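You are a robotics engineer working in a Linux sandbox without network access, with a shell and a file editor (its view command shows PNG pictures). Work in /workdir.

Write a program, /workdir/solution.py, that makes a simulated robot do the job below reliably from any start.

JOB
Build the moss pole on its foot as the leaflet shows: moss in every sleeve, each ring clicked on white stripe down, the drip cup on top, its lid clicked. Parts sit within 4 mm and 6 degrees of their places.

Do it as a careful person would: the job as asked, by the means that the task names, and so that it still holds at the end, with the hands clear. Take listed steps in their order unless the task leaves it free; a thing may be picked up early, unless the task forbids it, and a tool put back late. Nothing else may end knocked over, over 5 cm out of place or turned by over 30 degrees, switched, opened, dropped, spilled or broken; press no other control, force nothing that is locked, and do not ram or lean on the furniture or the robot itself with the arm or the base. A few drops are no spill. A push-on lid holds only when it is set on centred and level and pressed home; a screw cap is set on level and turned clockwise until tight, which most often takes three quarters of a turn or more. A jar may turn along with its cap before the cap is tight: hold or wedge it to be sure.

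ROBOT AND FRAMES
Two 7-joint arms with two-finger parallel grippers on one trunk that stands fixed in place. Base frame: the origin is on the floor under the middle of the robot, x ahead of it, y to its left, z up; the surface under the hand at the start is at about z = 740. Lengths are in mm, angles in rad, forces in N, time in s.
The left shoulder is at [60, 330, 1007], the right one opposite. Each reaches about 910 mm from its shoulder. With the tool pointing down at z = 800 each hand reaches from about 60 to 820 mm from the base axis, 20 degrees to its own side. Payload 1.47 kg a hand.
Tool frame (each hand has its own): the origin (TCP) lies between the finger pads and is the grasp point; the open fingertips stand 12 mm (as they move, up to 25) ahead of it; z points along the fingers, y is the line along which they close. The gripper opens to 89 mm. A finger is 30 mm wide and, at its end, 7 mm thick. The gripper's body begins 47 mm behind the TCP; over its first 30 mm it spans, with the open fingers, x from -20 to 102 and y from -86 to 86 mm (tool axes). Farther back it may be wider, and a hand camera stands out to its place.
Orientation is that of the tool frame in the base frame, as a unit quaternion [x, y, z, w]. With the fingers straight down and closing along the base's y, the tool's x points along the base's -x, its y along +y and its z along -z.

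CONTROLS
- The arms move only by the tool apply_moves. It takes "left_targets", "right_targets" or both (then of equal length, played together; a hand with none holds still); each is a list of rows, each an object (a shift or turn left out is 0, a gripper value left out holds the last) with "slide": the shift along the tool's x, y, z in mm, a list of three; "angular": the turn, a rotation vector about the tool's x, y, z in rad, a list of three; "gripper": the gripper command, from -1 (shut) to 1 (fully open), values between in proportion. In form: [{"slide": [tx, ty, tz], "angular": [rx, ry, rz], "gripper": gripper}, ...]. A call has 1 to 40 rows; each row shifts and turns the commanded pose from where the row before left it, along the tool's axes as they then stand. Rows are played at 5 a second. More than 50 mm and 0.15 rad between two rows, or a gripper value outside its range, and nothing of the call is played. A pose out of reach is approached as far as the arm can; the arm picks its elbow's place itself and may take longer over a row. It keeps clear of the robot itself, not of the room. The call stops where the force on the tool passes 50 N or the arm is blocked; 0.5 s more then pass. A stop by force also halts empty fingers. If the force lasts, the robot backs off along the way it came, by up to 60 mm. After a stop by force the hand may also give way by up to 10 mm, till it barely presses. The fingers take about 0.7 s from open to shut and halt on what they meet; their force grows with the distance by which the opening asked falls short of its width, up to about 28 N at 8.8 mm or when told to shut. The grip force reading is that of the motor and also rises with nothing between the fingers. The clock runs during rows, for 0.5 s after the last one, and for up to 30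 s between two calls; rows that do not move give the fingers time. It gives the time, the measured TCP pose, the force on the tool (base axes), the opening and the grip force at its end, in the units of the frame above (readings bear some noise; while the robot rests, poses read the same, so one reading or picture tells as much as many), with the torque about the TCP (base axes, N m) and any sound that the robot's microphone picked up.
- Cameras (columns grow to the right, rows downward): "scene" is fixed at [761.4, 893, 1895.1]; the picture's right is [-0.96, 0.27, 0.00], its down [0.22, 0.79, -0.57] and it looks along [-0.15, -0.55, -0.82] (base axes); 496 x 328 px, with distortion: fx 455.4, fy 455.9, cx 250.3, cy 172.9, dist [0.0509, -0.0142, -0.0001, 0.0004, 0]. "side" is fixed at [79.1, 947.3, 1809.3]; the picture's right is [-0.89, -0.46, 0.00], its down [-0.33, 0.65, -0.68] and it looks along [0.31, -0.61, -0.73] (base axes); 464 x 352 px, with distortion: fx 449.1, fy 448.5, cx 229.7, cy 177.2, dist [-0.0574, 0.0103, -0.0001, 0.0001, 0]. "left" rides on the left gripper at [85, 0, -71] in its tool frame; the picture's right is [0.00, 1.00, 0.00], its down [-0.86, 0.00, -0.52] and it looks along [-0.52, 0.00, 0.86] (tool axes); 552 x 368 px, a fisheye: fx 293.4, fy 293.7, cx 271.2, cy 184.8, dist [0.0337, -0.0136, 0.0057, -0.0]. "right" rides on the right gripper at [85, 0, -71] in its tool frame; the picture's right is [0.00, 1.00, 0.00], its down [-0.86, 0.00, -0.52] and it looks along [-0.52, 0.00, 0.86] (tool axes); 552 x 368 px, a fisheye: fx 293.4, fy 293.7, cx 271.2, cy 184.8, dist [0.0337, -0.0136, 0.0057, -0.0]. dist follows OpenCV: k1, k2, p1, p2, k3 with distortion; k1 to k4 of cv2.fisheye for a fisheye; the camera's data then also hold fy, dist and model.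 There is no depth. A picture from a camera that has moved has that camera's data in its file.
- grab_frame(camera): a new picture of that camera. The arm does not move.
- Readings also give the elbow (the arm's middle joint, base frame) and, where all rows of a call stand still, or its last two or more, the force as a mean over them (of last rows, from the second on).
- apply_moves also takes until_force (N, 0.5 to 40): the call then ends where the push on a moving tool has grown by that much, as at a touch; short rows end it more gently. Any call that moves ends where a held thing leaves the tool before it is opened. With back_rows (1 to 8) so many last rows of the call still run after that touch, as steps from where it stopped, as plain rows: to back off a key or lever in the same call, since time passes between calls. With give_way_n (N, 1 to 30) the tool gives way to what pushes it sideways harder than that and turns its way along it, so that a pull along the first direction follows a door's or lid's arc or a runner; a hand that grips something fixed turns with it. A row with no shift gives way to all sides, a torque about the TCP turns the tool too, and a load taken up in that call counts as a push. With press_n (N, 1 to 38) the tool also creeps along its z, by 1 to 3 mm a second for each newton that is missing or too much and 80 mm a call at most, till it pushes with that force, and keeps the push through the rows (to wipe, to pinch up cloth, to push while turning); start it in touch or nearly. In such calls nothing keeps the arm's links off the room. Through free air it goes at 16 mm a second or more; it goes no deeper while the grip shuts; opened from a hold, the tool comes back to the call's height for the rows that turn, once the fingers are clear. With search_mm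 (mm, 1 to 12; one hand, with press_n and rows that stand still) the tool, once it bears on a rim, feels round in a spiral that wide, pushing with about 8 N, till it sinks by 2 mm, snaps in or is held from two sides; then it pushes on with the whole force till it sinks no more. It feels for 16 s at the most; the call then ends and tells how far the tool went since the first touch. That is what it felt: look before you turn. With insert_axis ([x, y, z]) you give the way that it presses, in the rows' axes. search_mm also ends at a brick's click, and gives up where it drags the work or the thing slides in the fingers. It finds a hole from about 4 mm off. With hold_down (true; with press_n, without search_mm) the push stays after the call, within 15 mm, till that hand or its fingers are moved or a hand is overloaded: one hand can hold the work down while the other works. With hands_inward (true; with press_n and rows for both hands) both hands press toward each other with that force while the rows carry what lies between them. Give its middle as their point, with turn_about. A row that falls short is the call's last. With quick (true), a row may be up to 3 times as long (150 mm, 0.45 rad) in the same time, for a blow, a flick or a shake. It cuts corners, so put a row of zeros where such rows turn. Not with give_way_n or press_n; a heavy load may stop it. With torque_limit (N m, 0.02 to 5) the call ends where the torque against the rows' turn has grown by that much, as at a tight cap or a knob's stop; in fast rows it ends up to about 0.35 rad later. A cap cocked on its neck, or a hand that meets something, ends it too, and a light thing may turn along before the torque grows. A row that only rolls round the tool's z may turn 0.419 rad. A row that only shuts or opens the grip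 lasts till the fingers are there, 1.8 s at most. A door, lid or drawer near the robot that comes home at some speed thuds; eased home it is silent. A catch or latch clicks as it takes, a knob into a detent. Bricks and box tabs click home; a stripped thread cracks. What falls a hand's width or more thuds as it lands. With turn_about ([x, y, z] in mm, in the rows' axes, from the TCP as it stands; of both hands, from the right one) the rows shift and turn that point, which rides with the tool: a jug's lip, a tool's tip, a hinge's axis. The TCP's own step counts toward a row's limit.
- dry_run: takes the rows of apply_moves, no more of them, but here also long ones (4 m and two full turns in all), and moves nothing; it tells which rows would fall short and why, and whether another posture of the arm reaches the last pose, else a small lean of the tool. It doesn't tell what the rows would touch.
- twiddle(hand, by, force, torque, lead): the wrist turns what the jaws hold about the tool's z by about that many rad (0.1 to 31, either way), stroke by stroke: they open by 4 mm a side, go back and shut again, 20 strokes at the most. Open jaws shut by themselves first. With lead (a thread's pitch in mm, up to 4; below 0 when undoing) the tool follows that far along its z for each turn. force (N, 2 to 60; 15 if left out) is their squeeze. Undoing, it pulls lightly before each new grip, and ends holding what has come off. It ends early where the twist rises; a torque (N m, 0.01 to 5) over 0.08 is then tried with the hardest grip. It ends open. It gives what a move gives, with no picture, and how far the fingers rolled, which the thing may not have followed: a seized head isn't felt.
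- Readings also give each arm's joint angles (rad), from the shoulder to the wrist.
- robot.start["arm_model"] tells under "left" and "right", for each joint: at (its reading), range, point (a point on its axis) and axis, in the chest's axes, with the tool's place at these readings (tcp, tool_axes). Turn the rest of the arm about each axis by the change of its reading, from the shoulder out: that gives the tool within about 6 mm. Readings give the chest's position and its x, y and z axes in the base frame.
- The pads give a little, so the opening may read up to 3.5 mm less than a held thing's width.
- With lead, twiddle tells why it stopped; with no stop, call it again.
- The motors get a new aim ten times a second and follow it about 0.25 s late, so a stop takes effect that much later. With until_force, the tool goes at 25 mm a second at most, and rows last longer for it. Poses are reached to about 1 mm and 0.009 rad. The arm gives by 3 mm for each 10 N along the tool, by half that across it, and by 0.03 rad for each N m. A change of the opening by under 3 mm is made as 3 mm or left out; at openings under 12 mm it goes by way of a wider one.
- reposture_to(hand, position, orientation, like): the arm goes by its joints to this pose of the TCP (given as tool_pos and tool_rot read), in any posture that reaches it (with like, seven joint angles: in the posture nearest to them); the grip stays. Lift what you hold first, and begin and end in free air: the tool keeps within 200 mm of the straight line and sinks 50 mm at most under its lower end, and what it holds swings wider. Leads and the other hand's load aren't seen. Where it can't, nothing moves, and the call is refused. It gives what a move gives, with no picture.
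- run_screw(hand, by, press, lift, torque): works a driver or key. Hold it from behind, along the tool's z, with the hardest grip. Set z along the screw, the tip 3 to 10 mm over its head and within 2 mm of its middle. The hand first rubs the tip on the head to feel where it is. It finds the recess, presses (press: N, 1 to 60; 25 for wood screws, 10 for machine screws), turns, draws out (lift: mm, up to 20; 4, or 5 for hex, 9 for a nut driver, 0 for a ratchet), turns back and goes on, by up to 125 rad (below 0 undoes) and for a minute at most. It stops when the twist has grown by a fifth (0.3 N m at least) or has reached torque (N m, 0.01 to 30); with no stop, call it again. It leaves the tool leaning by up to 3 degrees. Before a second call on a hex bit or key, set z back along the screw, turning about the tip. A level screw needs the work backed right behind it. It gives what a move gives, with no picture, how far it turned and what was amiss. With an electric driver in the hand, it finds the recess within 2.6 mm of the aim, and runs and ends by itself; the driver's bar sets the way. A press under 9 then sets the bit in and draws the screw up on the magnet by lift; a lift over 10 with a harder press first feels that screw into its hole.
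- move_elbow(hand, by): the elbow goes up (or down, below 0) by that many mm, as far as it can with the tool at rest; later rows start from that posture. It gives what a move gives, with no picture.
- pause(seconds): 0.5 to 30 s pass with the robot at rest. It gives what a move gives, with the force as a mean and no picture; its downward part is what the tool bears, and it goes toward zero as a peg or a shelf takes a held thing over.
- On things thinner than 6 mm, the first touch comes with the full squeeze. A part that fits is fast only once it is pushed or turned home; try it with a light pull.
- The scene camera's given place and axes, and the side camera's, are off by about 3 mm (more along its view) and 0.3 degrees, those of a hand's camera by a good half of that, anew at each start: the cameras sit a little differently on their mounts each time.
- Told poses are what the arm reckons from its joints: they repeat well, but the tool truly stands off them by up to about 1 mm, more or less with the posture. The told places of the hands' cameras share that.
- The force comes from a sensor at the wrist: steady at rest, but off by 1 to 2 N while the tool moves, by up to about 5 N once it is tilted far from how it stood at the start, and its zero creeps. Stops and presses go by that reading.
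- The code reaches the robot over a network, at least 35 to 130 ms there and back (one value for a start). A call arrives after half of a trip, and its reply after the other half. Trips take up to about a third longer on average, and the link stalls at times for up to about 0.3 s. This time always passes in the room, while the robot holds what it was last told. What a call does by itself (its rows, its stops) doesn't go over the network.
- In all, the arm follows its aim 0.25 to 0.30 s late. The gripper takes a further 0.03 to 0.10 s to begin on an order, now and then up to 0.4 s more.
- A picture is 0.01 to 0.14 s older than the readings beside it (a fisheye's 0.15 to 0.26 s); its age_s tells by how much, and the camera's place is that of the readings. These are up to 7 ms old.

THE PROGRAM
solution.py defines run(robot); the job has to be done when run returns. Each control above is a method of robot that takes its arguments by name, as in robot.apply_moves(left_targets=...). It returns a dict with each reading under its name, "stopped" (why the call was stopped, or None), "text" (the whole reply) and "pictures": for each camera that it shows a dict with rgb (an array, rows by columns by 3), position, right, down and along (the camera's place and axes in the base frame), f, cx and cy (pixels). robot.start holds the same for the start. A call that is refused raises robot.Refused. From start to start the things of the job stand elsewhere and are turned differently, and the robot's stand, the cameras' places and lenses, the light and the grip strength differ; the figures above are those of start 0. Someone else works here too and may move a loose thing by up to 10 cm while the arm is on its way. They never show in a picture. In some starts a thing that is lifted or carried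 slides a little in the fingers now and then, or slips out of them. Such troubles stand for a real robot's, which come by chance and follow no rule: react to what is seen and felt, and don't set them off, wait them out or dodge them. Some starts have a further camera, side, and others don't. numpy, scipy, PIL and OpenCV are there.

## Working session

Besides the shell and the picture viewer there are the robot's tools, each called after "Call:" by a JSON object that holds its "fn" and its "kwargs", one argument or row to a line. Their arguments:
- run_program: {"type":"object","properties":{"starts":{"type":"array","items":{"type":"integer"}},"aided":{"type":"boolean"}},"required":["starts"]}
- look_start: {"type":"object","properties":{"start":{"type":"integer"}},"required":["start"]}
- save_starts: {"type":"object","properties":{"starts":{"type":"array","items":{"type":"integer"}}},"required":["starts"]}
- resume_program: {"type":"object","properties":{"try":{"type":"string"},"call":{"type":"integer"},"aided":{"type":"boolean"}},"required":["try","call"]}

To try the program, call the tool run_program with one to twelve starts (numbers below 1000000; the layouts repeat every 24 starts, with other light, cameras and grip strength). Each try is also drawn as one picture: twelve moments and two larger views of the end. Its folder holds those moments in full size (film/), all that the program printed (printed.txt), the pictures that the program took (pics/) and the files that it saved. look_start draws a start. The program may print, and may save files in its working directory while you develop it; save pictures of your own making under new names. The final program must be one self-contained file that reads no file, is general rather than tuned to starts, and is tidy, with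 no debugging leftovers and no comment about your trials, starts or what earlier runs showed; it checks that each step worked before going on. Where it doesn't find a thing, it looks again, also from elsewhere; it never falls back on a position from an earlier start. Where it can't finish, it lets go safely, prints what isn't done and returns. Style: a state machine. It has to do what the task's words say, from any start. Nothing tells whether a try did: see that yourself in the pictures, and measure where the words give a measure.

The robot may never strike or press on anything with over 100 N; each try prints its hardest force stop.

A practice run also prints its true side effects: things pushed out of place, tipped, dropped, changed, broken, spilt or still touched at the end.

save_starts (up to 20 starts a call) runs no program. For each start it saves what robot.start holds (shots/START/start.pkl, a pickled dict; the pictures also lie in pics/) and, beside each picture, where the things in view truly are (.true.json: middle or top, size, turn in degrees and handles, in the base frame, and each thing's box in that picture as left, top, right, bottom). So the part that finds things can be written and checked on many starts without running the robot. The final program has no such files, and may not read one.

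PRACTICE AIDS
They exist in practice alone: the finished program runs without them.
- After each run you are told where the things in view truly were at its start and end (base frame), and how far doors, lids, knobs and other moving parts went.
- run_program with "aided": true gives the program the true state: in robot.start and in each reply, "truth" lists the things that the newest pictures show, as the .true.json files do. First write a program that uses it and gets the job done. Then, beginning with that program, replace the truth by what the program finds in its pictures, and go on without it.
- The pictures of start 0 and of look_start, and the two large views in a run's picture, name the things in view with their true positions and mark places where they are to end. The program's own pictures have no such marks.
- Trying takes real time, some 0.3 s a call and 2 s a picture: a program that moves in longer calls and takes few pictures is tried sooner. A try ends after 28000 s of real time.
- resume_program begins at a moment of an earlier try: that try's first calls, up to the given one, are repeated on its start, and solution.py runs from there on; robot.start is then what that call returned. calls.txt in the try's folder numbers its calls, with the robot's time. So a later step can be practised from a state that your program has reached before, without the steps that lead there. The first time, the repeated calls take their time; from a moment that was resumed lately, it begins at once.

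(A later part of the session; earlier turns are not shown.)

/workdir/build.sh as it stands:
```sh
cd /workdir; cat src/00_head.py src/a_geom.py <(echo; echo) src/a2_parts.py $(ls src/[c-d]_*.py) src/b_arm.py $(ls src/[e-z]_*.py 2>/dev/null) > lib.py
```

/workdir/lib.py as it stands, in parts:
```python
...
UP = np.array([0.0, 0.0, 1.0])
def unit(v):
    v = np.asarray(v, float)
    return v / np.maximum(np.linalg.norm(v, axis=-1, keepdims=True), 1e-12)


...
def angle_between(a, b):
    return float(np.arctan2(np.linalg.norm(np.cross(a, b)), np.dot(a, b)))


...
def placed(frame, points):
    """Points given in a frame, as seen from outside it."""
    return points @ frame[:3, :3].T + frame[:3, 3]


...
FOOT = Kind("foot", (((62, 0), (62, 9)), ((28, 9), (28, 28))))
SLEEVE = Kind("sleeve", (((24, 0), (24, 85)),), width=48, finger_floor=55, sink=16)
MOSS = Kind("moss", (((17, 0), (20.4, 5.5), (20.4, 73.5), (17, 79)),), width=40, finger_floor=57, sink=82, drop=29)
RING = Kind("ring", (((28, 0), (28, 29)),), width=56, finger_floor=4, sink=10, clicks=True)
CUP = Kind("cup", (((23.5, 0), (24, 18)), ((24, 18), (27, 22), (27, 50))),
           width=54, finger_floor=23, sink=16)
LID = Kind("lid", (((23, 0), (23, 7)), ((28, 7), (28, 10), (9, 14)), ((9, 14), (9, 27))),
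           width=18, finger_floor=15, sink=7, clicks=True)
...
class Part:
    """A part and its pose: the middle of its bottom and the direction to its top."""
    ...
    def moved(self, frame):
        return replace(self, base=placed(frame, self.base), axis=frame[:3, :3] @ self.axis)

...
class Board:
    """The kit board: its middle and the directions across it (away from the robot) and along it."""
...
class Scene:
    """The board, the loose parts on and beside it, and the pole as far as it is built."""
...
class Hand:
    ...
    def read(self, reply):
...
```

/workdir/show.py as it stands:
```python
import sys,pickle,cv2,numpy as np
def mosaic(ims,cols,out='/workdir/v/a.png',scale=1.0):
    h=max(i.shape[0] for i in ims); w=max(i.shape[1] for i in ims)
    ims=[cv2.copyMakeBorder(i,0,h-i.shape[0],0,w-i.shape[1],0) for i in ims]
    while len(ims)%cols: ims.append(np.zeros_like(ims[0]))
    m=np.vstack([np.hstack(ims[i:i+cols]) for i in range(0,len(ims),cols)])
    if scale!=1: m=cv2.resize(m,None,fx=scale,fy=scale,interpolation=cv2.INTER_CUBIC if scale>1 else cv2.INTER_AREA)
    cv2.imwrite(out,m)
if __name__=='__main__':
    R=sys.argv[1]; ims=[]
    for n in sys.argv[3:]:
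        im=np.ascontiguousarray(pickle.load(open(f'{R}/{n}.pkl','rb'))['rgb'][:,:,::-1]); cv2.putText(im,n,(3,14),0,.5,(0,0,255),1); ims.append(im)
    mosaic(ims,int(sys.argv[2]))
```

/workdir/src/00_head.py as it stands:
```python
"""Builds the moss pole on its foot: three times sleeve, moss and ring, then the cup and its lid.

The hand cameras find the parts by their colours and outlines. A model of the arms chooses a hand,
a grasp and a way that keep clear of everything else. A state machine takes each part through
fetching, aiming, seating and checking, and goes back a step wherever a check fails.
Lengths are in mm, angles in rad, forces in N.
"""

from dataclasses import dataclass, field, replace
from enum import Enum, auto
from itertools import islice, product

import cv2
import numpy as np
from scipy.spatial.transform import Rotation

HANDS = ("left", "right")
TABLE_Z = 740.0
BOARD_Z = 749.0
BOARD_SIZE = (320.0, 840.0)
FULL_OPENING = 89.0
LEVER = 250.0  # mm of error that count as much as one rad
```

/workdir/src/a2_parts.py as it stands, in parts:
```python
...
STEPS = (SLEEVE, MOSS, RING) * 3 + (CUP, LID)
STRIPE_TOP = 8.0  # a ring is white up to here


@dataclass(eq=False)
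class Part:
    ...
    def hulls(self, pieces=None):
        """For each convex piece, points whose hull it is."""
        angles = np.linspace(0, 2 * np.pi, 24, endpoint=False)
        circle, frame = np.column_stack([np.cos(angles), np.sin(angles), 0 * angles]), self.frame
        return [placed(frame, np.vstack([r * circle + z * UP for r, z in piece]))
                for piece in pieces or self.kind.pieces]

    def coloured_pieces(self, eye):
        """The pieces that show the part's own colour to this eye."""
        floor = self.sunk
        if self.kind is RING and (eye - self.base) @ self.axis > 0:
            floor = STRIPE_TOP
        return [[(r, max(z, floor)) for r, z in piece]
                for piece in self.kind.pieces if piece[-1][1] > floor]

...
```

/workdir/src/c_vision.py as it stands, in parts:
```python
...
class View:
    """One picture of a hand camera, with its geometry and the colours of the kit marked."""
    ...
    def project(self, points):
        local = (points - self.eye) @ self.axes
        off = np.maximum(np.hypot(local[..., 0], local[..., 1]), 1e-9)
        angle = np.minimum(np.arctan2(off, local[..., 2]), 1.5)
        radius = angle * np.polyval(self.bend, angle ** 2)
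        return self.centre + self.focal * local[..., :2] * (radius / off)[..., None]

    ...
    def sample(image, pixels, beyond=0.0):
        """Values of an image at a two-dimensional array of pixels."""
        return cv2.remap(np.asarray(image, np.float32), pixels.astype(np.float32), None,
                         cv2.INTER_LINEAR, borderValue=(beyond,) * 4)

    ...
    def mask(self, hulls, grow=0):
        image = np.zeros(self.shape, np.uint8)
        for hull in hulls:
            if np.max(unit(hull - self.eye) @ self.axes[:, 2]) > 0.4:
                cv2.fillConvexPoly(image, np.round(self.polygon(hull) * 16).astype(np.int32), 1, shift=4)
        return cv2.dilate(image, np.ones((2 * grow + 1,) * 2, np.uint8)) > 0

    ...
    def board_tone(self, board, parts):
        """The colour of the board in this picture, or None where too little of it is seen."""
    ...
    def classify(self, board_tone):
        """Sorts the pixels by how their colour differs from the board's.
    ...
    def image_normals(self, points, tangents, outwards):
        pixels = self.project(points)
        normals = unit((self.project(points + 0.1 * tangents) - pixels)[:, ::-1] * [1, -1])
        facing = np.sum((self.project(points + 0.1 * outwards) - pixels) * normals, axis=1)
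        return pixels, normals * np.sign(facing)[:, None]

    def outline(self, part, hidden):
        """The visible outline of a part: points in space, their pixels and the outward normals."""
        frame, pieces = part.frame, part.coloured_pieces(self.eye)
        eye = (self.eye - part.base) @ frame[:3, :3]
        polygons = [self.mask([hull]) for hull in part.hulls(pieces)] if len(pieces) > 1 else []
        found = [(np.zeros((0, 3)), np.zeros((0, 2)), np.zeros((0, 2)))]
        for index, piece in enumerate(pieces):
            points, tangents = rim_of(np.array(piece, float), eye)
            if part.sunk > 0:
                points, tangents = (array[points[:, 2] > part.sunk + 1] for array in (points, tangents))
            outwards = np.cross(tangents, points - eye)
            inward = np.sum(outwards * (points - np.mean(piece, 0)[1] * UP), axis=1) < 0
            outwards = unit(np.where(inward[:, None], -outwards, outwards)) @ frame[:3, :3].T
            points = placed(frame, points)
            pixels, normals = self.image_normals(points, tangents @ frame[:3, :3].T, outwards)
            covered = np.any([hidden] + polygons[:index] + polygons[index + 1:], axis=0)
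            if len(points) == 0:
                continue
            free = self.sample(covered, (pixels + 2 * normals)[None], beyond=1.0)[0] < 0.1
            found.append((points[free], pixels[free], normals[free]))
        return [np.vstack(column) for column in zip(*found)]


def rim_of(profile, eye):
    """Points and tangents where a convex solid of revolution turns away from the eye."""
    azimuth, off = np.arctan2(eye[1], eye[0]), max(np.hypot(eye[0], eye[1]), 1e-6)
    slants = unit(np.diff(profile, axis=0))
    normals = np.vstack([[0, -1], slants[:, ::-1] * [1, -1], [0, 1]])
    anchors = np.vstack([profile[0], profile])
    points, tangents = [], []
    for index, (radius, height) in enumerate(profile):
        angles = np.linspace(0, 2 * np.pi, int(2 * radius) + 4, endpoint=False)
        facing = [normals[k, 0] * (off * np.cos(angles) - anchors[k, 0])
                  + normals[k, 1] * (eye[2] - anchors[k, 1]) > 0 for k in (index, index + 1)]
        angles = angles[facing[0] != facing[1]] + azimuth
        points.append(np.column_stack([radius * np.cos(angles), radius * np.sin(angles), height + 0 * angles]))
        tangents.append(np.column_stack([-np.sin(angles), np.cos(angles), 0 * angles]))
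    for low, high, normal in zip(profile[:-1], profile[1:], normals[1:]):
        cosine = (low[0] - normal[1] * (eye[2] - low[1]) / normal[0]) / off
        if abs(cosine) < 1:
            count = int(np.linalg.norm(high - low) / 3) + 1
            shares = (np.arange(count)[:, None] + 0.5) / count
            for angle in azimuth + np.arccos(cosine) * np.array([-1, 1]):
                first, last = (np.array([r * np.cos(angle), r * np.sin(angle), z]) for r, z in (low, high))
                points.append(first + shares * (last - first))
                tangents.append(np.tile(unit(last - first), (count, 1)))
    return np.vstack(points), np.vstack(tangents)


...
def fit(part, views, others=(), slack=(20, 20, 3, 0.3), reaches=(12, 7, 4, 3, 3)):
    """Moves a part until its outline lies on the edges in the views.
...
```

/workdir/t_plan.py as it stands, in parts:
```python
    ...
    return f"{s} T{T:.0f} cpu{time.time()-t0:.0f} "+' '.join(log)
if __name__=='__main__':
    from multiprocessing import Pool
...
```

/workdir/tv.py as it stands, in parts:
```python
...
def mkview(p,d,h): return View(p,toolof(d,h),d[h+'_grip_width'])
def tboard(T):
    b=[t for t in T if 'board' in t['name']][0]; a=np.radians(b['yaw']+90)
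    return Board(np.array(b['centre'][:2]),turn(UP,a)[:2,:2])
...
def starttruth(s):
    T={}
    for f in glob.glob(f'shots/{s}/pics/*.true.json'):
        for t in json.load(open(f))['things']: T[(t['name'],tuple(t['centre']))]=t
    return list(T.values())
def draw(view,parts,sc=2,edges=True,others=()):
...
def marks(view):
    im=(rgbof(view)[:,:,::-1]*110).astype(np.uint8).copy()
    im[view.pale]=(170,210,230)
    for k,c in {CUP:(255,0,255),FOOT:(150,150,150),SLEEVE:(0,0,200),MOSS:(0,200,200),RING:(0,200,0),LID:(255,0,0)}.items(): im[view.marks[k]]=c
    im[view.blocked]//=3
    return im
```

```bash
cd /workdir; head -48 runs/007_start1/printed.txt | cut -c1-260; cat > dv.py <<'EOF'
from tv import *
import sys
KK={k.name:k for k in (FOOT,SLEEVE,MOSS,RING,CUP,LID)}
def load(R,n):
    d=pickle.load(open(f'{R}/v{n:03d}.pkl','rb')); v=View(d['pic'],d['tool'],d['opening'])
    v.blocked=np.unpackbits(d['blocked'])[:v.blocked.size].reshape(v.shape)>0; v.classify(d['tone'])
    mk=lambda t:Part(KK[t[0]],t[1],t[2],t[3])
    sc=Scene(Board(*d['board'])); sc.loose=[mk(t) for t in d['loose']]; sc.pole=[mk(t) for t in d['pole']]
    held=mk(d['held']) if d['held'] else None; sc.in_hand=held.kind if held else None
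    return d,v,sc,held
def rundir(a): return glob.glob(f'runs/{int(a):03d}_*')[0]
if __name__=='__main__':
    R=rundir(sys.argv[1]); ims=[]; mode=sys.argv[2]
    for n in map(int,sys.argv[3:]):
        d,v,sc,held=load(R,n); P=[p for p in sc.parts if p.sunk<p.kind.height]+([held.moved(d['tool'])] if held else [])
        if 'o' in mode or 'r' in mode:
            im=draw(v,P if 'o' in mode else [],sc=1,others=P); cv2.putText(im,f"{n} {d['state']}",(3,14),0,.5,(0,0,255),1); ims.append(im)
        if 'm' in mode: ims.append(marks(v))
    mosaic(ims,3 if len(ims)>4 and len(ims)%3==0 or len(ims)==3 or len(ims)==5 else 2 if len(ims)>1 else 1)
EOF
python dv.py 7 om 24 25 27
```

```text
  23.6 v4 survey->CHOOSE cpu8.1 board[480.0, -64.0] sleeve[586.8, 73.4, 791.5]/0 sleeve[572.8, 354.0, 791.5]/0 moss[487.3, 95.4, 788.5]/0 moss[526.5, 175.6, 788.5]/0 ring[385.4, -298.6, 763.5]/0 ring[331.7, -144.0, 763.5]/0 lid[531.4, -394.5, 762.5]/0 cup[552.
  35.3 v4 choose->APPROACH cpu2.9 left sleeve[586.8, 73.4, 791.5]/0 relay=False cost6.2 z[0.0, 0.0, -1.0] q[-0.1, 0.6, 0.7, 1.6, -0.4, 1.1, 1.5]
  39.9 v5 approach->GRASP cpu0.1 sleeve[582.6, 77.4, 791.5]/0
  44.6 v6 grasp->CARRY cpu0.1 sleeve[582.5, 77.4, 793.3]/1 q0.94 held[-0.4, 0.0, 75.6] tilt0.7 w47.5
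  45.8 v6 carry->AIM cpu0.1 
  48.6 v7 aim->SEAT cpu0.1  held[-0.4, -1.9, 76.9] tilt0.8 w47.5 qh0.97 n2 rim[488.1, -58.0, 778.7] qs1.00 seat[487.9, -60.0, 839.6]
      !53.5 left at [487.9, -60.0, 838.4] F[-1.0, 0.2, 0.4] w47.5 stopped in row 15 (left hand): the force on the tool changed by as much as was asked; the commanded pose now l []
  54.8 v7 seat->CHECK cpu0.0  at[487.9, -60.0, 838.4] snapped=False
  58.2 v8 check->CHOOSE cpu0.1 sleeve[488.3, -58.1, 805.0]/0 q0.87
  66.4 v8 choose->APPROACH cpu3.4 right moss[487.3, 95.4, 788.5]/0 relay=False cost6.2 z[0.0, 0.0, -1.0] q[0.2, 0.6, 0.7, 1.5, -0.5, 1.1, 2.4]
  71.3 v9 approach->GRASP cpu0.1 moss[483.7, 102.4, 788.5]/0
  76.0 v10 grasp->CARRY cpu0.1 moss[483.6, 102.4, 785.1]/1 q0.89 held[-0.8, 0.0, 83.7] tilt1.0 w40.4
  77.5 v10 carry->AIM cpu0.1 
  80.3 v11 aim->SEAT cpu0.1  held[-0.9, -0.5, 83.5] tilt1.2 w40.4 qh0.87 n2 rim[489.2, -57.3, 845.0] qs0.75 seat[488.6, -56.3, 846.6]
  88.6 v11 seat->CHECK cpu0.0  at[488.9, -56.0, 876.1] snapped=False
  91.8 v12 check->CHOOSE cpu0.1 ring[332.4, -138.3, 759.6]/5 q0.71
      reposture left True [381.0, -298.0, 879.0] [0.64, 1.08, 1.05, 1.06, -1.08, 1.35, 1.28] [0.03, -0.03, -0.07, -0.01, 0.06, -0.02, -0.02]
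 100.3 v12 choose->APPROACH cpu2.4 left ring[385.4, -298.6, 763.5]/0 relay=False cost11.7 z[0.19, -0.05, -0.98] q[0.6, 1.1, 1.0, 1.1, -1.1, 1.4, 1.3]
 106.5 v13 approach->GRASP cpu0.1 ring[385.4, -294.3, 763.5]/0
 111.3 v14 grasp->CARRY cpu0.1 ring[385.6, -294.3, 766.3]/0 q0.88 held[-1.4, 0.0, 25.3] tilt11.8 w55.6
 113.0 v14 carry->AIM cpu0.1 
 116.1 v15 aim->SEAT cpu0.3  held[-1.0, -1.2, 25.8] tilt9.2 w55.6 qh0.76 n33 rim[487.8, -58.4, 847.6] qs0.96 seat[485.7, -61.1, 863.2]
      !120.6 left at [486.3, -61.5, 866.0] F[-0.2, 0.8, 1.0] w55.6 stopped in row 13 (left hand): the force on the tool changed by as much as was asked; the commanded pose now l []
 125.8 v15 seat->PRESS cpu0.0  at[485.5, -61.8, 865.9] snapped=False
      !133.8 left at [497.5, -52.7, 889.6] F[-5.3, 10.5, 28.7] w43.2 None ['heard: snap']
 135.2 v15 press->CHECK cpu0.0 
 138.6 v16 check->CHOOSE cpu0.1 ring[486.4, -60.6, 848.7]/1 q0.74
 145.6 v16 choose->APPROACH cpu2.0 right sleeve[452.0, 193.6, 791.5]/0 relay=False cost8.3 z[0.0, 0.0, -1.0] q[0.5, 0.9, 0.8, 1.2, -0.6, 1.3, 1.7]
 150.2 v17 approach->GRASP cpu0.1 sleeve[445.6, 197.7, 791.5]/0
 155.0 v18 grasp->CARRY cpu0.1 sleeve[445.0, 197.8, 787.9]/0 q0.99 held[-0.8, -0.0, 81.0] tilt0.4 w47.5
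      reposture right True [488.0, -12.0, 971.0] [-0.29, 0.39, 1.09, 1.75, -0.37, 1.22, 2.47] [0.05, -0.03, -0.07, 0.0, 0.04, -0.01, -0.03]
 156.7 v18 carry->AIM cpu0.1 
 159.5 v19 aim->SEAT cpu0.1  held[-0.7, -0.3, 81.1] tilt-0.3 w47.5 qh0.96 n4 rim[488.5, -56.7, 862.8] qs0.86 seat[488.2, -57.8, 927.9]
      !164.6 right at [488.1, -57.0, 926.5] F[0.0, 0.3, 0.7] w47.5 stopped in row 15 (right hand): the force on the tool changed by as much as was asked; the commanded pose now  []
 165.6 v19 seat->CHECK cpu0.0  at[488.1, -57.0, 926.4] snapped=False
 169.1 v20 check->CHOOSE cpu0.1 sleeve[488.8, -56.8, 887.8]/0 q0.83
 173.5 v20 choose->APPROACH cpu2.4 right moss[343.5, 40.0, 788.5]/0 relay=False cost6.9 z[0.0, 0.0, -1.0] q[-1.0, -0.3, 1.8, 2.2, 0.4, 0.9, 1.7]
 178.1 v21 approach->GRASP cpu0.1 moss[342.1, 45.5, 788.5]/0
 182.8 v22 grasp->CARRY cpu0.1 moss[341.8, 46.0, 785.2]/1 q0.95 held[-1.9, 0.0, 83.8] tilt1.0 w40.0
      reposture right False [476.0, -12.0, 1043.0] [-0.37, 0.38, 1.24, 1.61, -0.38, 1.42, 2.23] [-0.43, -0.65, 0.39, 0.47, 0.69, -0.37, -0.49]
 185.8 v22 carry->AIM cpu0.4 
 188.5 v23 aim->SEAT cpu0.1  held[-2.3, -0.0, 83.9] tilt1.5 w40.0 qh0.97 n6 rim[487.8, -58.0, 932.0] qs0.97 seat[487.8, -58.0, 934.0]
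 196.6 v23 seat->CHECK cpu0.0  at[488.0, -58.3, 963.3] snapped=False
 199.9 v24 check->CHOOSE cpu0.1 ring[330.6, -138.5, 756.8]/10 q0.88
 208.9 v24 choose->APPROACH cpu1.5 left ring[331.3, -138.5, 759.0]/10 relay=False cost11.7 z[0.13, -0.05, -0.99] q[0.2, 0.4, 0.9, 2.0, -0.6, 0.9, 0.1]
 215.3 v25 approach->GRASP cpu0.1 ring[335.1, -139.3, 760.0]/12
 220.0 v26 grasp->CARRY cpu0.1 ring[333.7, -140.1, 762.6]/12 q0.66 held[-0.3, 0.0, 25.5] tilt11.3 w54.8
 223.3 v26 carry->AIM cpu0.4 
```

View /workdir/v/a.png

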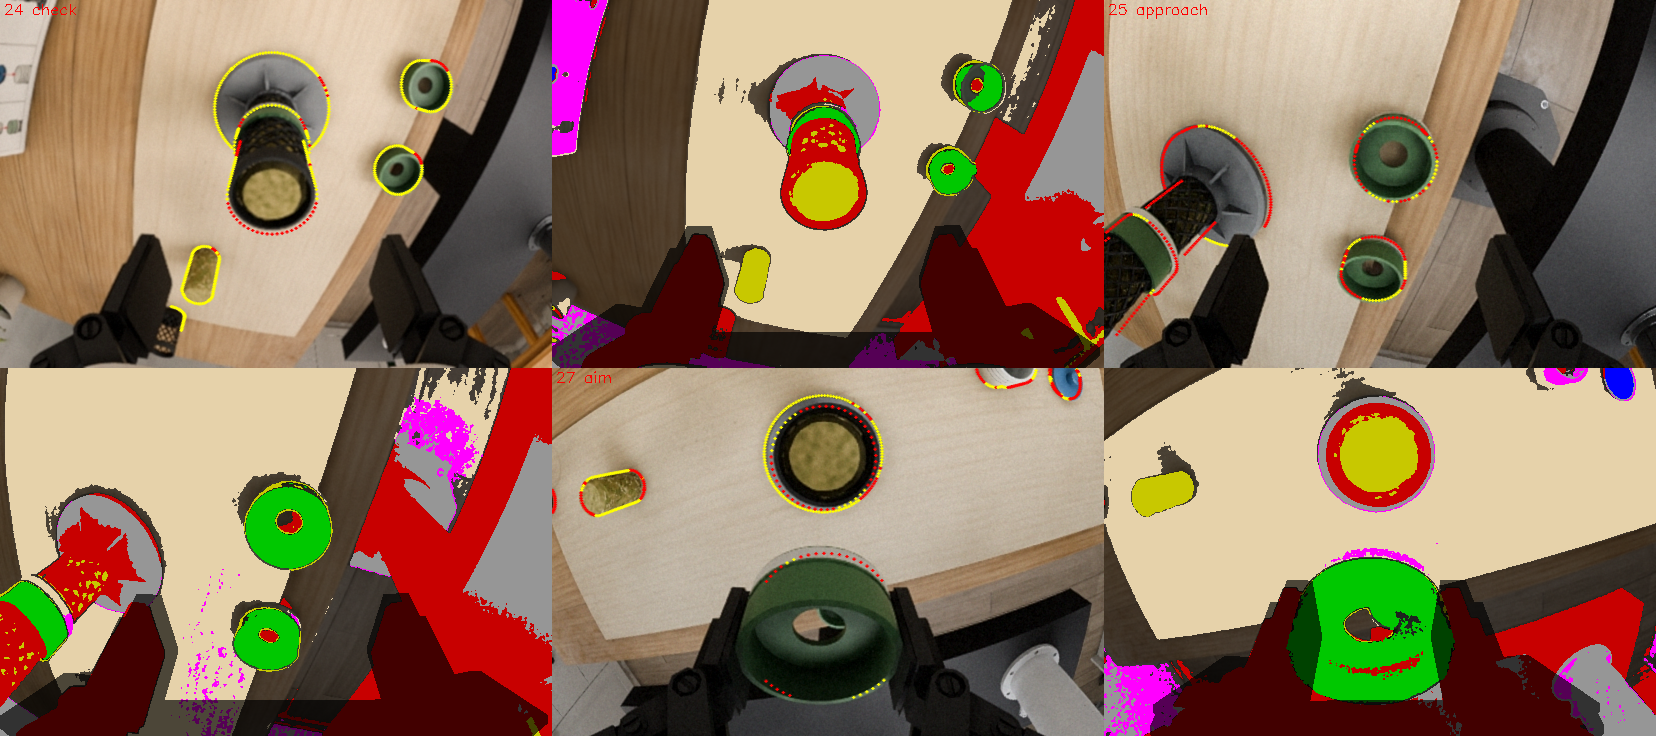

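```bash
cd /workdir && python - <<'EOF'
s=open('src/c_vision.py').read()
a=s.index('    def outline(self'); b=s.index('def rim_of')
s=s[:a]+'''    def outline(self, part, hidden):
        """The visible outline of a part: points in space, their pixels and the outward normals."""
        frame, pieces = part.frame, part.coloured_pieces(self.eye)
        eye = (self.eye - part.base) @ frame[:3, :3]
        masks = [self.mask([hull]) for hull in part.hulls(pieces)] if len(pieces) > 1 else []
        edges = [rim_of(np.array(piece, float), eye) for piece in pieces]
        if part.kind is RING:
            edges.append(ring_hole(eye))
        found = [(np.zeros((0, 3)), np.zeros((0, 2)), np.zeros((0, 2)))]
        for index, (points, tangents, outwards) in enumerate(edges):
            shown = (points[:, 2] > part.sunk + 1) | (part.sunk == 0)
            if not shown.any():
                continue
            points = placed(frame, points[shown])
            pixels, normals = self.image_normals(points, *(v[shown] @ frame[:3, :3].T for v in (tangents, outwards)))
            covered = np.any([hidden] + masks[:index] + masks[index + 1:], axis=0)
            free = self.sample(covered, (pixels + 2 * normals)[None], beyond=1.0)[0] < 0.1
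            found.append((points[free], pixels[free], normals[free]))
        return [np.vstack(column) for column in zip(*found)]


def ring_hole(eye):
    """Points, tangents and ways out of the green along the hole in a ring's shelf, as far as seen."""
    angles = np.linspace(0, 2 * np.pi, 40, endpoint=False)
    outward = np.column_stack([np.cos(angles), np.sin(angles), 0 * angles])
    wall_hidden = outward @ eye > RING_HOLE
    points = RING_HOLE * outward + np.where(wall_hidden == (eye[2] > 12), 13.0, 10.0)[:, None] * UP
    sight = (eye - points) / np.where(np.abs(eye[2] - points[:, 2:]) < 1, 1.0, eye[2] - points[:, 2:])
    open_ends = [np.linalg.norm((points + sight * (end - points[:, 2:]))[:, :2], axis=1) < 23
                 for end in (0, RING.height)]
    seen = open_ends[0] & open_ends[1]
    return points[seen], np.cross(UP, outward)[seen], -outward[seen]


'''+s[b:]
s=s.replace('''    """Points and tangents where a convex solid of revolution turns away from the eye."""''','''    """Points, tangents and outward directions where a convex round solid turns away from the eye."""''')
s=s.replace('''    return np.vstack(points), np.vstack(tangents)
''','''    points, tangents = np.vstack(points), np.vstack(tangents)
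    outwards = unit(np.cross(tangents, points - eye))
    away = np.sum(outwards * (points - profile[:, 1].mean() * UP), axis=1, keepdims=True)
    return points, tangents, outwards * np.sign(away)
''')
open('src/c_vision.py','w').write(s)
s=open('src/a2_parts.py').read()
s=s.replace("STRIPE_TOP = 8.0  # a ring is white up to here\n","STRIPE_TOP = 8.0  # a ring is white up to here\nRING_HOLE = 10.0  # radius of the hole in its shelf\n")
open('src/a2_parts.py','w').write(s)
EOF
bash build.sh; cat > t_ring.py <<'EOF'
from dv import *
R=rundir(7); ims=[]
def show(v,p,tag):
    r,q=fit(p,[v],slack=(8,8,5,0.25)); print(tag,(r.middle-p.middle).round(1),np.degrees(r.axis[:2]).round(1),round(q,2),'view angle %.0f'%np.degrees(angle_between(v.eye-p.middle,UP)),'range %.0f'%np.linalg.norm(v.eye-p.middle))
    im=draw(v,[r],sc=2); c=(v.project(r.middle)*2).astype(int); im=cv2.copyMakeBorder(im,200,200,200,200,0); ims.append(im[c[1]+20:c[1]+380,c[0]+10:c[0]+390])
for n in (12,13,14,15,24,25,26,27):
    d,v,sc,held=load(R,n)
    T=[t for t in d['truth'] if 'ring' in t['name']]; t=min(T,key=lambda t:np.linalg.norm(np.array(t['centre'])-d['tool'][:3,3]+(0 if n not in(12,24) else np.array([0,0,300]))))
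    show(v,Part(RING,np.array(t['centre'])-UP*14.5),f"{n} tilt{t['tilt']}")
b=tboard(starttruth(14))
for n in ('tr1','tr2','ring0','sv0'):
    p=pickle.load(open(f'runs/006_start14/{n}.pkl','rb')); v=mkview(p,p['read'],'right'); v.classify(v.board_tone(b,[]))
    T=[t for t in p['truth'] if 'ring' in t['name']]; t=min(T,key=lambda t:np.linalg.norm(np.array(t['centre'])-p['read']['right_tool_pos']))
    show(v,Part(RING,np.array(t['centre'])-UP*14.5),f"{n} tilt{t['tilt']}")
mosaic(ims,4)
EOF
python t_ring.py
```

```text
12 tilt0 [ 0.8  3.9 -3.6] [-3.1  1.3] 0.79 view angle 43 range 292
13 tilt0 [-1.2  2.2 -2.4] [13.  -3.7] 0.74 view angle 18 range 213
14 tilt0 [0.6 1.7 3.4] [0.4 0.3] 0.76 view angle 34 range 120
15 tilt0 [0.  0.5 2.4] [-6.2  2.6] 0.76 view angle 33 range 120
24 tilt0 [ 0.1  3.1 -2.6] [-0.2 -1.3] 0.38 view angle 21 range 230
25 tilt0 [ 0.8 -0.5  3.2] [ 1.1 -3.2] 0.85 view angle 21 range 206
26 tilt0 [ 1.3 -1.1  3.5] [ 0.1 -0.5] 0.77 view angle 44 range 114
27 tilt12 [0.7 1.2 3.2] [-10.4   2.4] 0.71 view angle 34 range 113
tr1 tilt17 [ 0.   1.9 -2.3] [-15.8  -0.4] 0.8 view angle 31 range 164
tr2 tilt17 [-1.2  2.6 -2. ] [-15.8  -0. ] 0.92 view angle 46 range 146
ring0 tilt0 [-2.  -1.  -1.8] [1.2 0.1] 0.98 view angle 31 range 167
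sv0 tilt17 [-2.7 -2.9 -2.8] [-0.1 -3.8] 0.95 view angle 9 range 463
```

View /workdir/v/a.png

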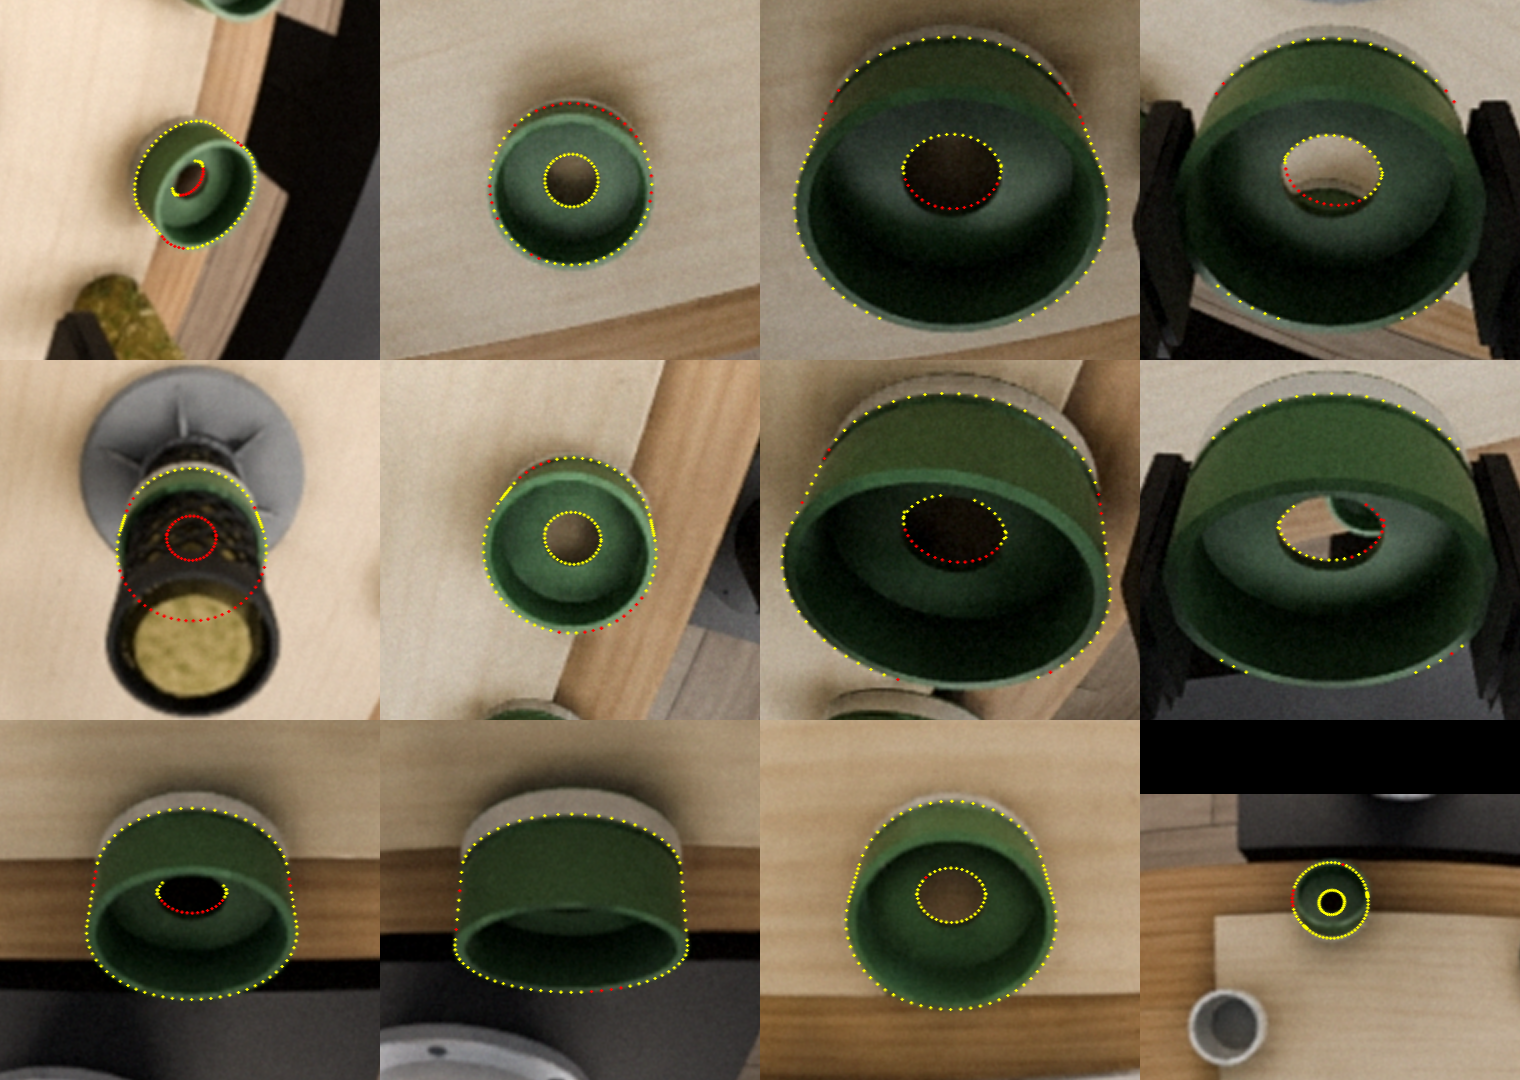

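```bash
cd /workdir && ls -la && wc -l src/* && cat src/00_head.py src/a_geom.py src/a2_parts.py
```

```text
total 280
drwxr-xr-x  8 agent agent  4096 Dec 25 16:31 .
drwxr-xr-x 22 root  root   4096 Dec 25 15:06 ..
-rw-r--r--  1 agent agent  2032 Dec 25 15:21 base.py
-rw-r--r--  1 agent agent   152 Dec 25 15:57 build.sh
-rw-r--r--  1 agent agent  2793 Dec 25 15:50 colstat.py
-rw-r--r--  1 agent agent  3097 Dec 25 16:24 dev.py
-rw-r--r--  1 agent agent  1176 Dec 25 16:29 dv.py
-rw-r--r--  1 agent agent  1968 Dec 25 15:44 exp.py
-rw-r--r--  1 agent agent    89 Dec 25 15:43 hdr.py
-rw-r--r--  1 agent agent   804 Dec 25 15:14 lay.py
-rw-r--r--  1 agent agent 78507 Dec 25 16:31 lib.py
-rw-r--r--  1 agent agent  5916 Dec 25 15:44 lib0.py
-rw-r--r--  1 agent agent   168 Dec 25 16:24 mk.sh
drwxr-xr-x  2 agent agent  4096 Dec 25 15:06 pics
-rw-r--r--  1 agent agent   541 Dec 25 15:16 rect.py
drwxr-xr-x  7 agent agent  4096 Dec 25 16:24 runs
drwxr-xr-x 26 agent agent  4096 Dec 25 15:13 shots
-rw-r--r--  1 agent agent   767 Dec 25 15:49 show.py
-rw-r--r--  1 agent agent 80759 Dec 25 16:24 solution.py
drwxr-xr-x  2 agent agent  4096 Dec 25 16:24 src
drwxr-xr-x  3 agent agent  4096 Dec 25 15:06 start0
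-rw-r--r--  1 agent agent   689 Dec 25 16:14 t_balls.py
-rw-r--r--  1 agent agent   918 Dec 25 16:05 t_bias.py
-rw-r--r--  1 agent agent  1234 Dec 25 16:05 t_close.py
-rw-r--r--  1 agent agent  1419 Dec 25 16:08 t_det.py
-rw-r--r--  1 agent agent  1360 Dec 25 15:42 t_ik.py
-rw-r--r--  1 agent agent   820 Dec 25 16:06 t_moss.py
-rw-r--r--  1 agent agent  2594 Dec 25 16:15 t_plan.py
-rw-r--r--  1 agent agent  1176 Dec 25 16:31 t_ring.py
-rw-r--r--  1 agent agent  1856 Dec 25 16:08 tv.py
drwxr-xr-x  2 agent agent  4096 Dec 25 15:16 v
   24 src/00_head.py
  143 src/a2_parts.py
   54 src/a_geom.py
   89 src/b_arm.py
  292 src/c_vision.py
  223 src/d_scene.py
   81 src/e_hand.py
  331 src/f_plan.py
  365 src/g_build.py
 1602 total
"""Builds the moss pole on its foot: three times sleeve, moss and ring, then the cup and its lid.

The hand cameras find the parts by their colours and outlines. A model of the arms chooses a hand,
a grasp and a way that keep clear of everything else. A state machine takes each part through
fetching, aiming, seating and checking, and goes back a step wherever a check fails.
Lengths are in mm, angles in rad, forces in N.
"""

from dataclasses import dataclass, field, replace
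from enum import Enum, auto
from itertools import islice, product

import cv2
import numpy as np
from scipy.spatial.transform import Rotation

HANDS = ("left", "right")
TABLE_Z = 740.0
BOARD_Z = 749.0
BOARD_SIZE = (320.0, 840.0)
FULL_OPENING = 89.0
LEVER = 250.0  # mm of error that count as much as one rad


# --------------------------------------------------------------------------------------------
# Geometry
# --------------------------------------------------------------------------------------------

UP = np.array([0.0, 0.0, 1.0])


def unit(v):
    v = np.asarray(v, float)
    return v / np.maximum(np.linalg.norm(v, axis=-1, keepdims=True), 1e-12)


def turn(axis, angle):
    """The rotation matrix for a turn about a unit axis."""
    return Rotation.from_rotvec(np.asarray(axis, float) * angle).as_matrix()


def turn_onto(a, b):
    """The smallest rotation that takes the direction a to the direction b."""
    normal = np.cross(a, b)
    if np.linalg.norm(normal) < 1e-9:
        normal = across(a)[0]
    return turn(unit(normal), angle_between(a, b))


def angle_between(a, b):
    return float(np.arctan2(np.linalg.norm(np.cross(a, b)), np.dot(a, b)))


def across(axis):
    """Two unit vectors square to an axis and to each other."""
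    first = unit(np.cross(axis, [0.0, 1.0, 0.0] if abs(axis[1]) < 0.9 else [1.0, 0.0, 0.0]))
    return first, np.cross(axis, first)


def pose(position, axes=np.eye(3)):
    """A 4 x 4 pose."""
    result = np.eye(4)
    result[:3, :3], result[:3, 3] = axes, position
    return result


def shifted(tool, shift):
    return pose(tool[:3, 3] + shift, tool[:3, :3])


def placed(frame, points):
    """Points given in a frame, as seen from outside it."""
    return points @ frame[:3, :3].T + frame[:3, 3]


def pointing_down(yaw=0.0, pitch=0.0):
    """Tool axes with the fingers down; the camera looks along the yaw, farther with more pitch."""
    return turn(UP, yaw) @ turn([0, -1, 0], pitch) @ np.diag([-1.0, 1.0, -1.0])
# --------------------------------------------------------------------------------------------
# The kit
# --------------------------------------------------------------------------------------------

@dataclass(frozen=True)
class Kind:
    """A round part of the kit. Heights count from its bottom."""

    name: str
    pieces: tuple  # convex solids of revolution, each a list of (radius, height)
    width: float = 0.0  # across the place where it is held
    finger_floor: float = 0.0  # the fingers stay above this when it goes onto the pole
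    sink: float = 0.0  # how far its bottom goes below the rim that takes it
    drop: float = 0.0  # it is let go so far above its place
    clicks: bool = False

    @property
    def radius(self):
        return max(r for piece in self.pieces for r, _ in piece)

    @property
    def height(self):
        return max(z for piece in self.pieces for _, z in piece)

    @property
    def waist(self):
        """Where it is held from the side."""
        return (self.pieces[-1][0][1] + self.height) / 2


FOOT = Kind("foot", (((62, 0), (62, 9)), ((28, 9), (28, 28))))
SLEEVE = Kind("sleeve", (((24, 0), (24, 85)),), width=48, finger_floor=55, sink=16)
MOSS = Kind("moss", (((17, 0), (20.4, 5.5), (20.4, 73.5), (17, 79)),), width=40, finger_floor=57, sink=82, drop=29)
RING = Kind("ring", (((28, 0), (28, 29)),), width=56, finger_floor=4, sink=10, clicks=True)
CUP = Kind("cup", (((23.5, 0), (24, 18)), ((24, 18), (27, 22), (27, 50))),
           width=54, finger_floor=23, sink=16)
LID = Kind("lid", (((23, 0), (23, 7)), ((28, 7), (28, 10), (9, 14)), ((9, 14), (9, 27))),
           width=18, finger_floor=15, sink=7, clicks=True)
STEPS = (SLEEVE, MOSS, RING) * 3 + (CUP, LID)
STRIPE_TOP = 8.0  # a ring is white up to here
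RING_HOLE = 10.0  # radius of the hole in its shelf


@dataclass(eq=False)
class Part:
    """A part and its pose: the middle of its bottom and the direction to its top."""

    kind: Kind
    base: np.ndarray
    axis: np.ndarray = field(default_factory=UP.copy)
    sunk: float = 0.0  # so much of it is hidden in the part below

    @property
    def frame(self):
        return pose(self.base, np.column_stack([*across(self.axis), self.axis]))

    @property
    def middle(self):
        return self.at(self.kind.height / 2)

    @property
    def top(self):
        return self.at(self.kind.height)

    @property
    def lean(self):
        return angle_between(self.axis, UP)

    @property
    def lowest(self):
        """The height of its lowest point."""
        return min(self.at(z)[2] - r * np.sin(self.lean) for piece in self.kind.pieces for r, z in piece)

    def at(self, height):
        return self.base + height * self.axis

    def centred(self, middle, axis):
        """The same part with its middle and axis elsewhere."""
        return replace(self, base=middle - axis * self.kind.height / 2, axis=axis)

    def moved(self, frame):
        return replace(self, base=placed(frame, self.base), axis=frame[:3, :3] @ self.axis)

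    def flipped(self):
        return self.centred(self.middle, -self.axis)

    def resting(self, level):
        """The same part, raised or lowered until it touches that level."""
        return replace(self, base=self.base + (level - self.lowest) * UP)

    def hulls(self, pieces=None):
        """For each convex piece, points whose hull it is."""
        angles = np.linspace(0, 2 * np.pi, 24, endpoint=False)
        circle, frame = np.column_stack([np.cos(angles), np.sin(angles), 0 * angles]), self.frame
        return [placed(frame, np.vstack([r * circle + z * UP for r, z in piece]))
                for piece in pieces or self.kind.pieces]

    def coloured_pieces(self, eye):
        """The pieces that show the part's own colour to this eye."""
        floor = self.sunk
        if self.kind is RING and (eye - self.base) @ self.axis > 0:
            floor = STRIPE_TOP
        return [[(r, max(z, floor)) for r, z in piece]
                for piece in self.kind.pieces if piece[-1][1] > floor]

    def distance(self, points):
        """How far points are from the part, which counts as solid."""
        along = (points - self.base) @ self.axis
        off = np.sqrt(np.maximum(np.sum((points - self.base) ** 2, -1) - along ** 2, 0))
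        nearest = np.inf
        for piece in self.kind.pieces:
            side = off - max(r for r, _ in piece)
            end = np.maximum(piece[0][1] - along, along - piece[-1][1])
            outside = np.hypot(np.maximum(side, 0), np.maximum(end, 0))
            nearest = np.minimum(nearest, outside + np.minimum(np.maximum(side, end), 0))
        return nearest


def fingertip(opening):
    """How far the fingertips stand ahead of the TCP; they swing forward as they close."""
    return np.sqrt(55.0 ** 2 - (opening / 2 - 9.0) ** 2) - 30.5


@dataclass
class Board:
    """The kit board: its middle and the directions across it (away from the robot) and along it."""

    middle: np.ndarray
    axes: np.ndarray

    def outside(self, points):
        """How far points are beyond its edge, seen from above; negative over the board."""
        return np.max(np.abs((points[..., :2] - self.middle) @ self.axes) - np.array(BOARD_SIZE) / 2, -1)

    def beyond(self, points):
        """How far points are past its far edge, where the leaflet stands."""
        return (points[..., :2] - self.middle) @ self.axes[:, 0] - BOARD_SIZE[0] / 2

    def level(self, points):
        """The height of whatever is under the points, board or table."""
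        return np.where(self.outside(points) < 0, BOARD_Z, TABLE_Z)
```

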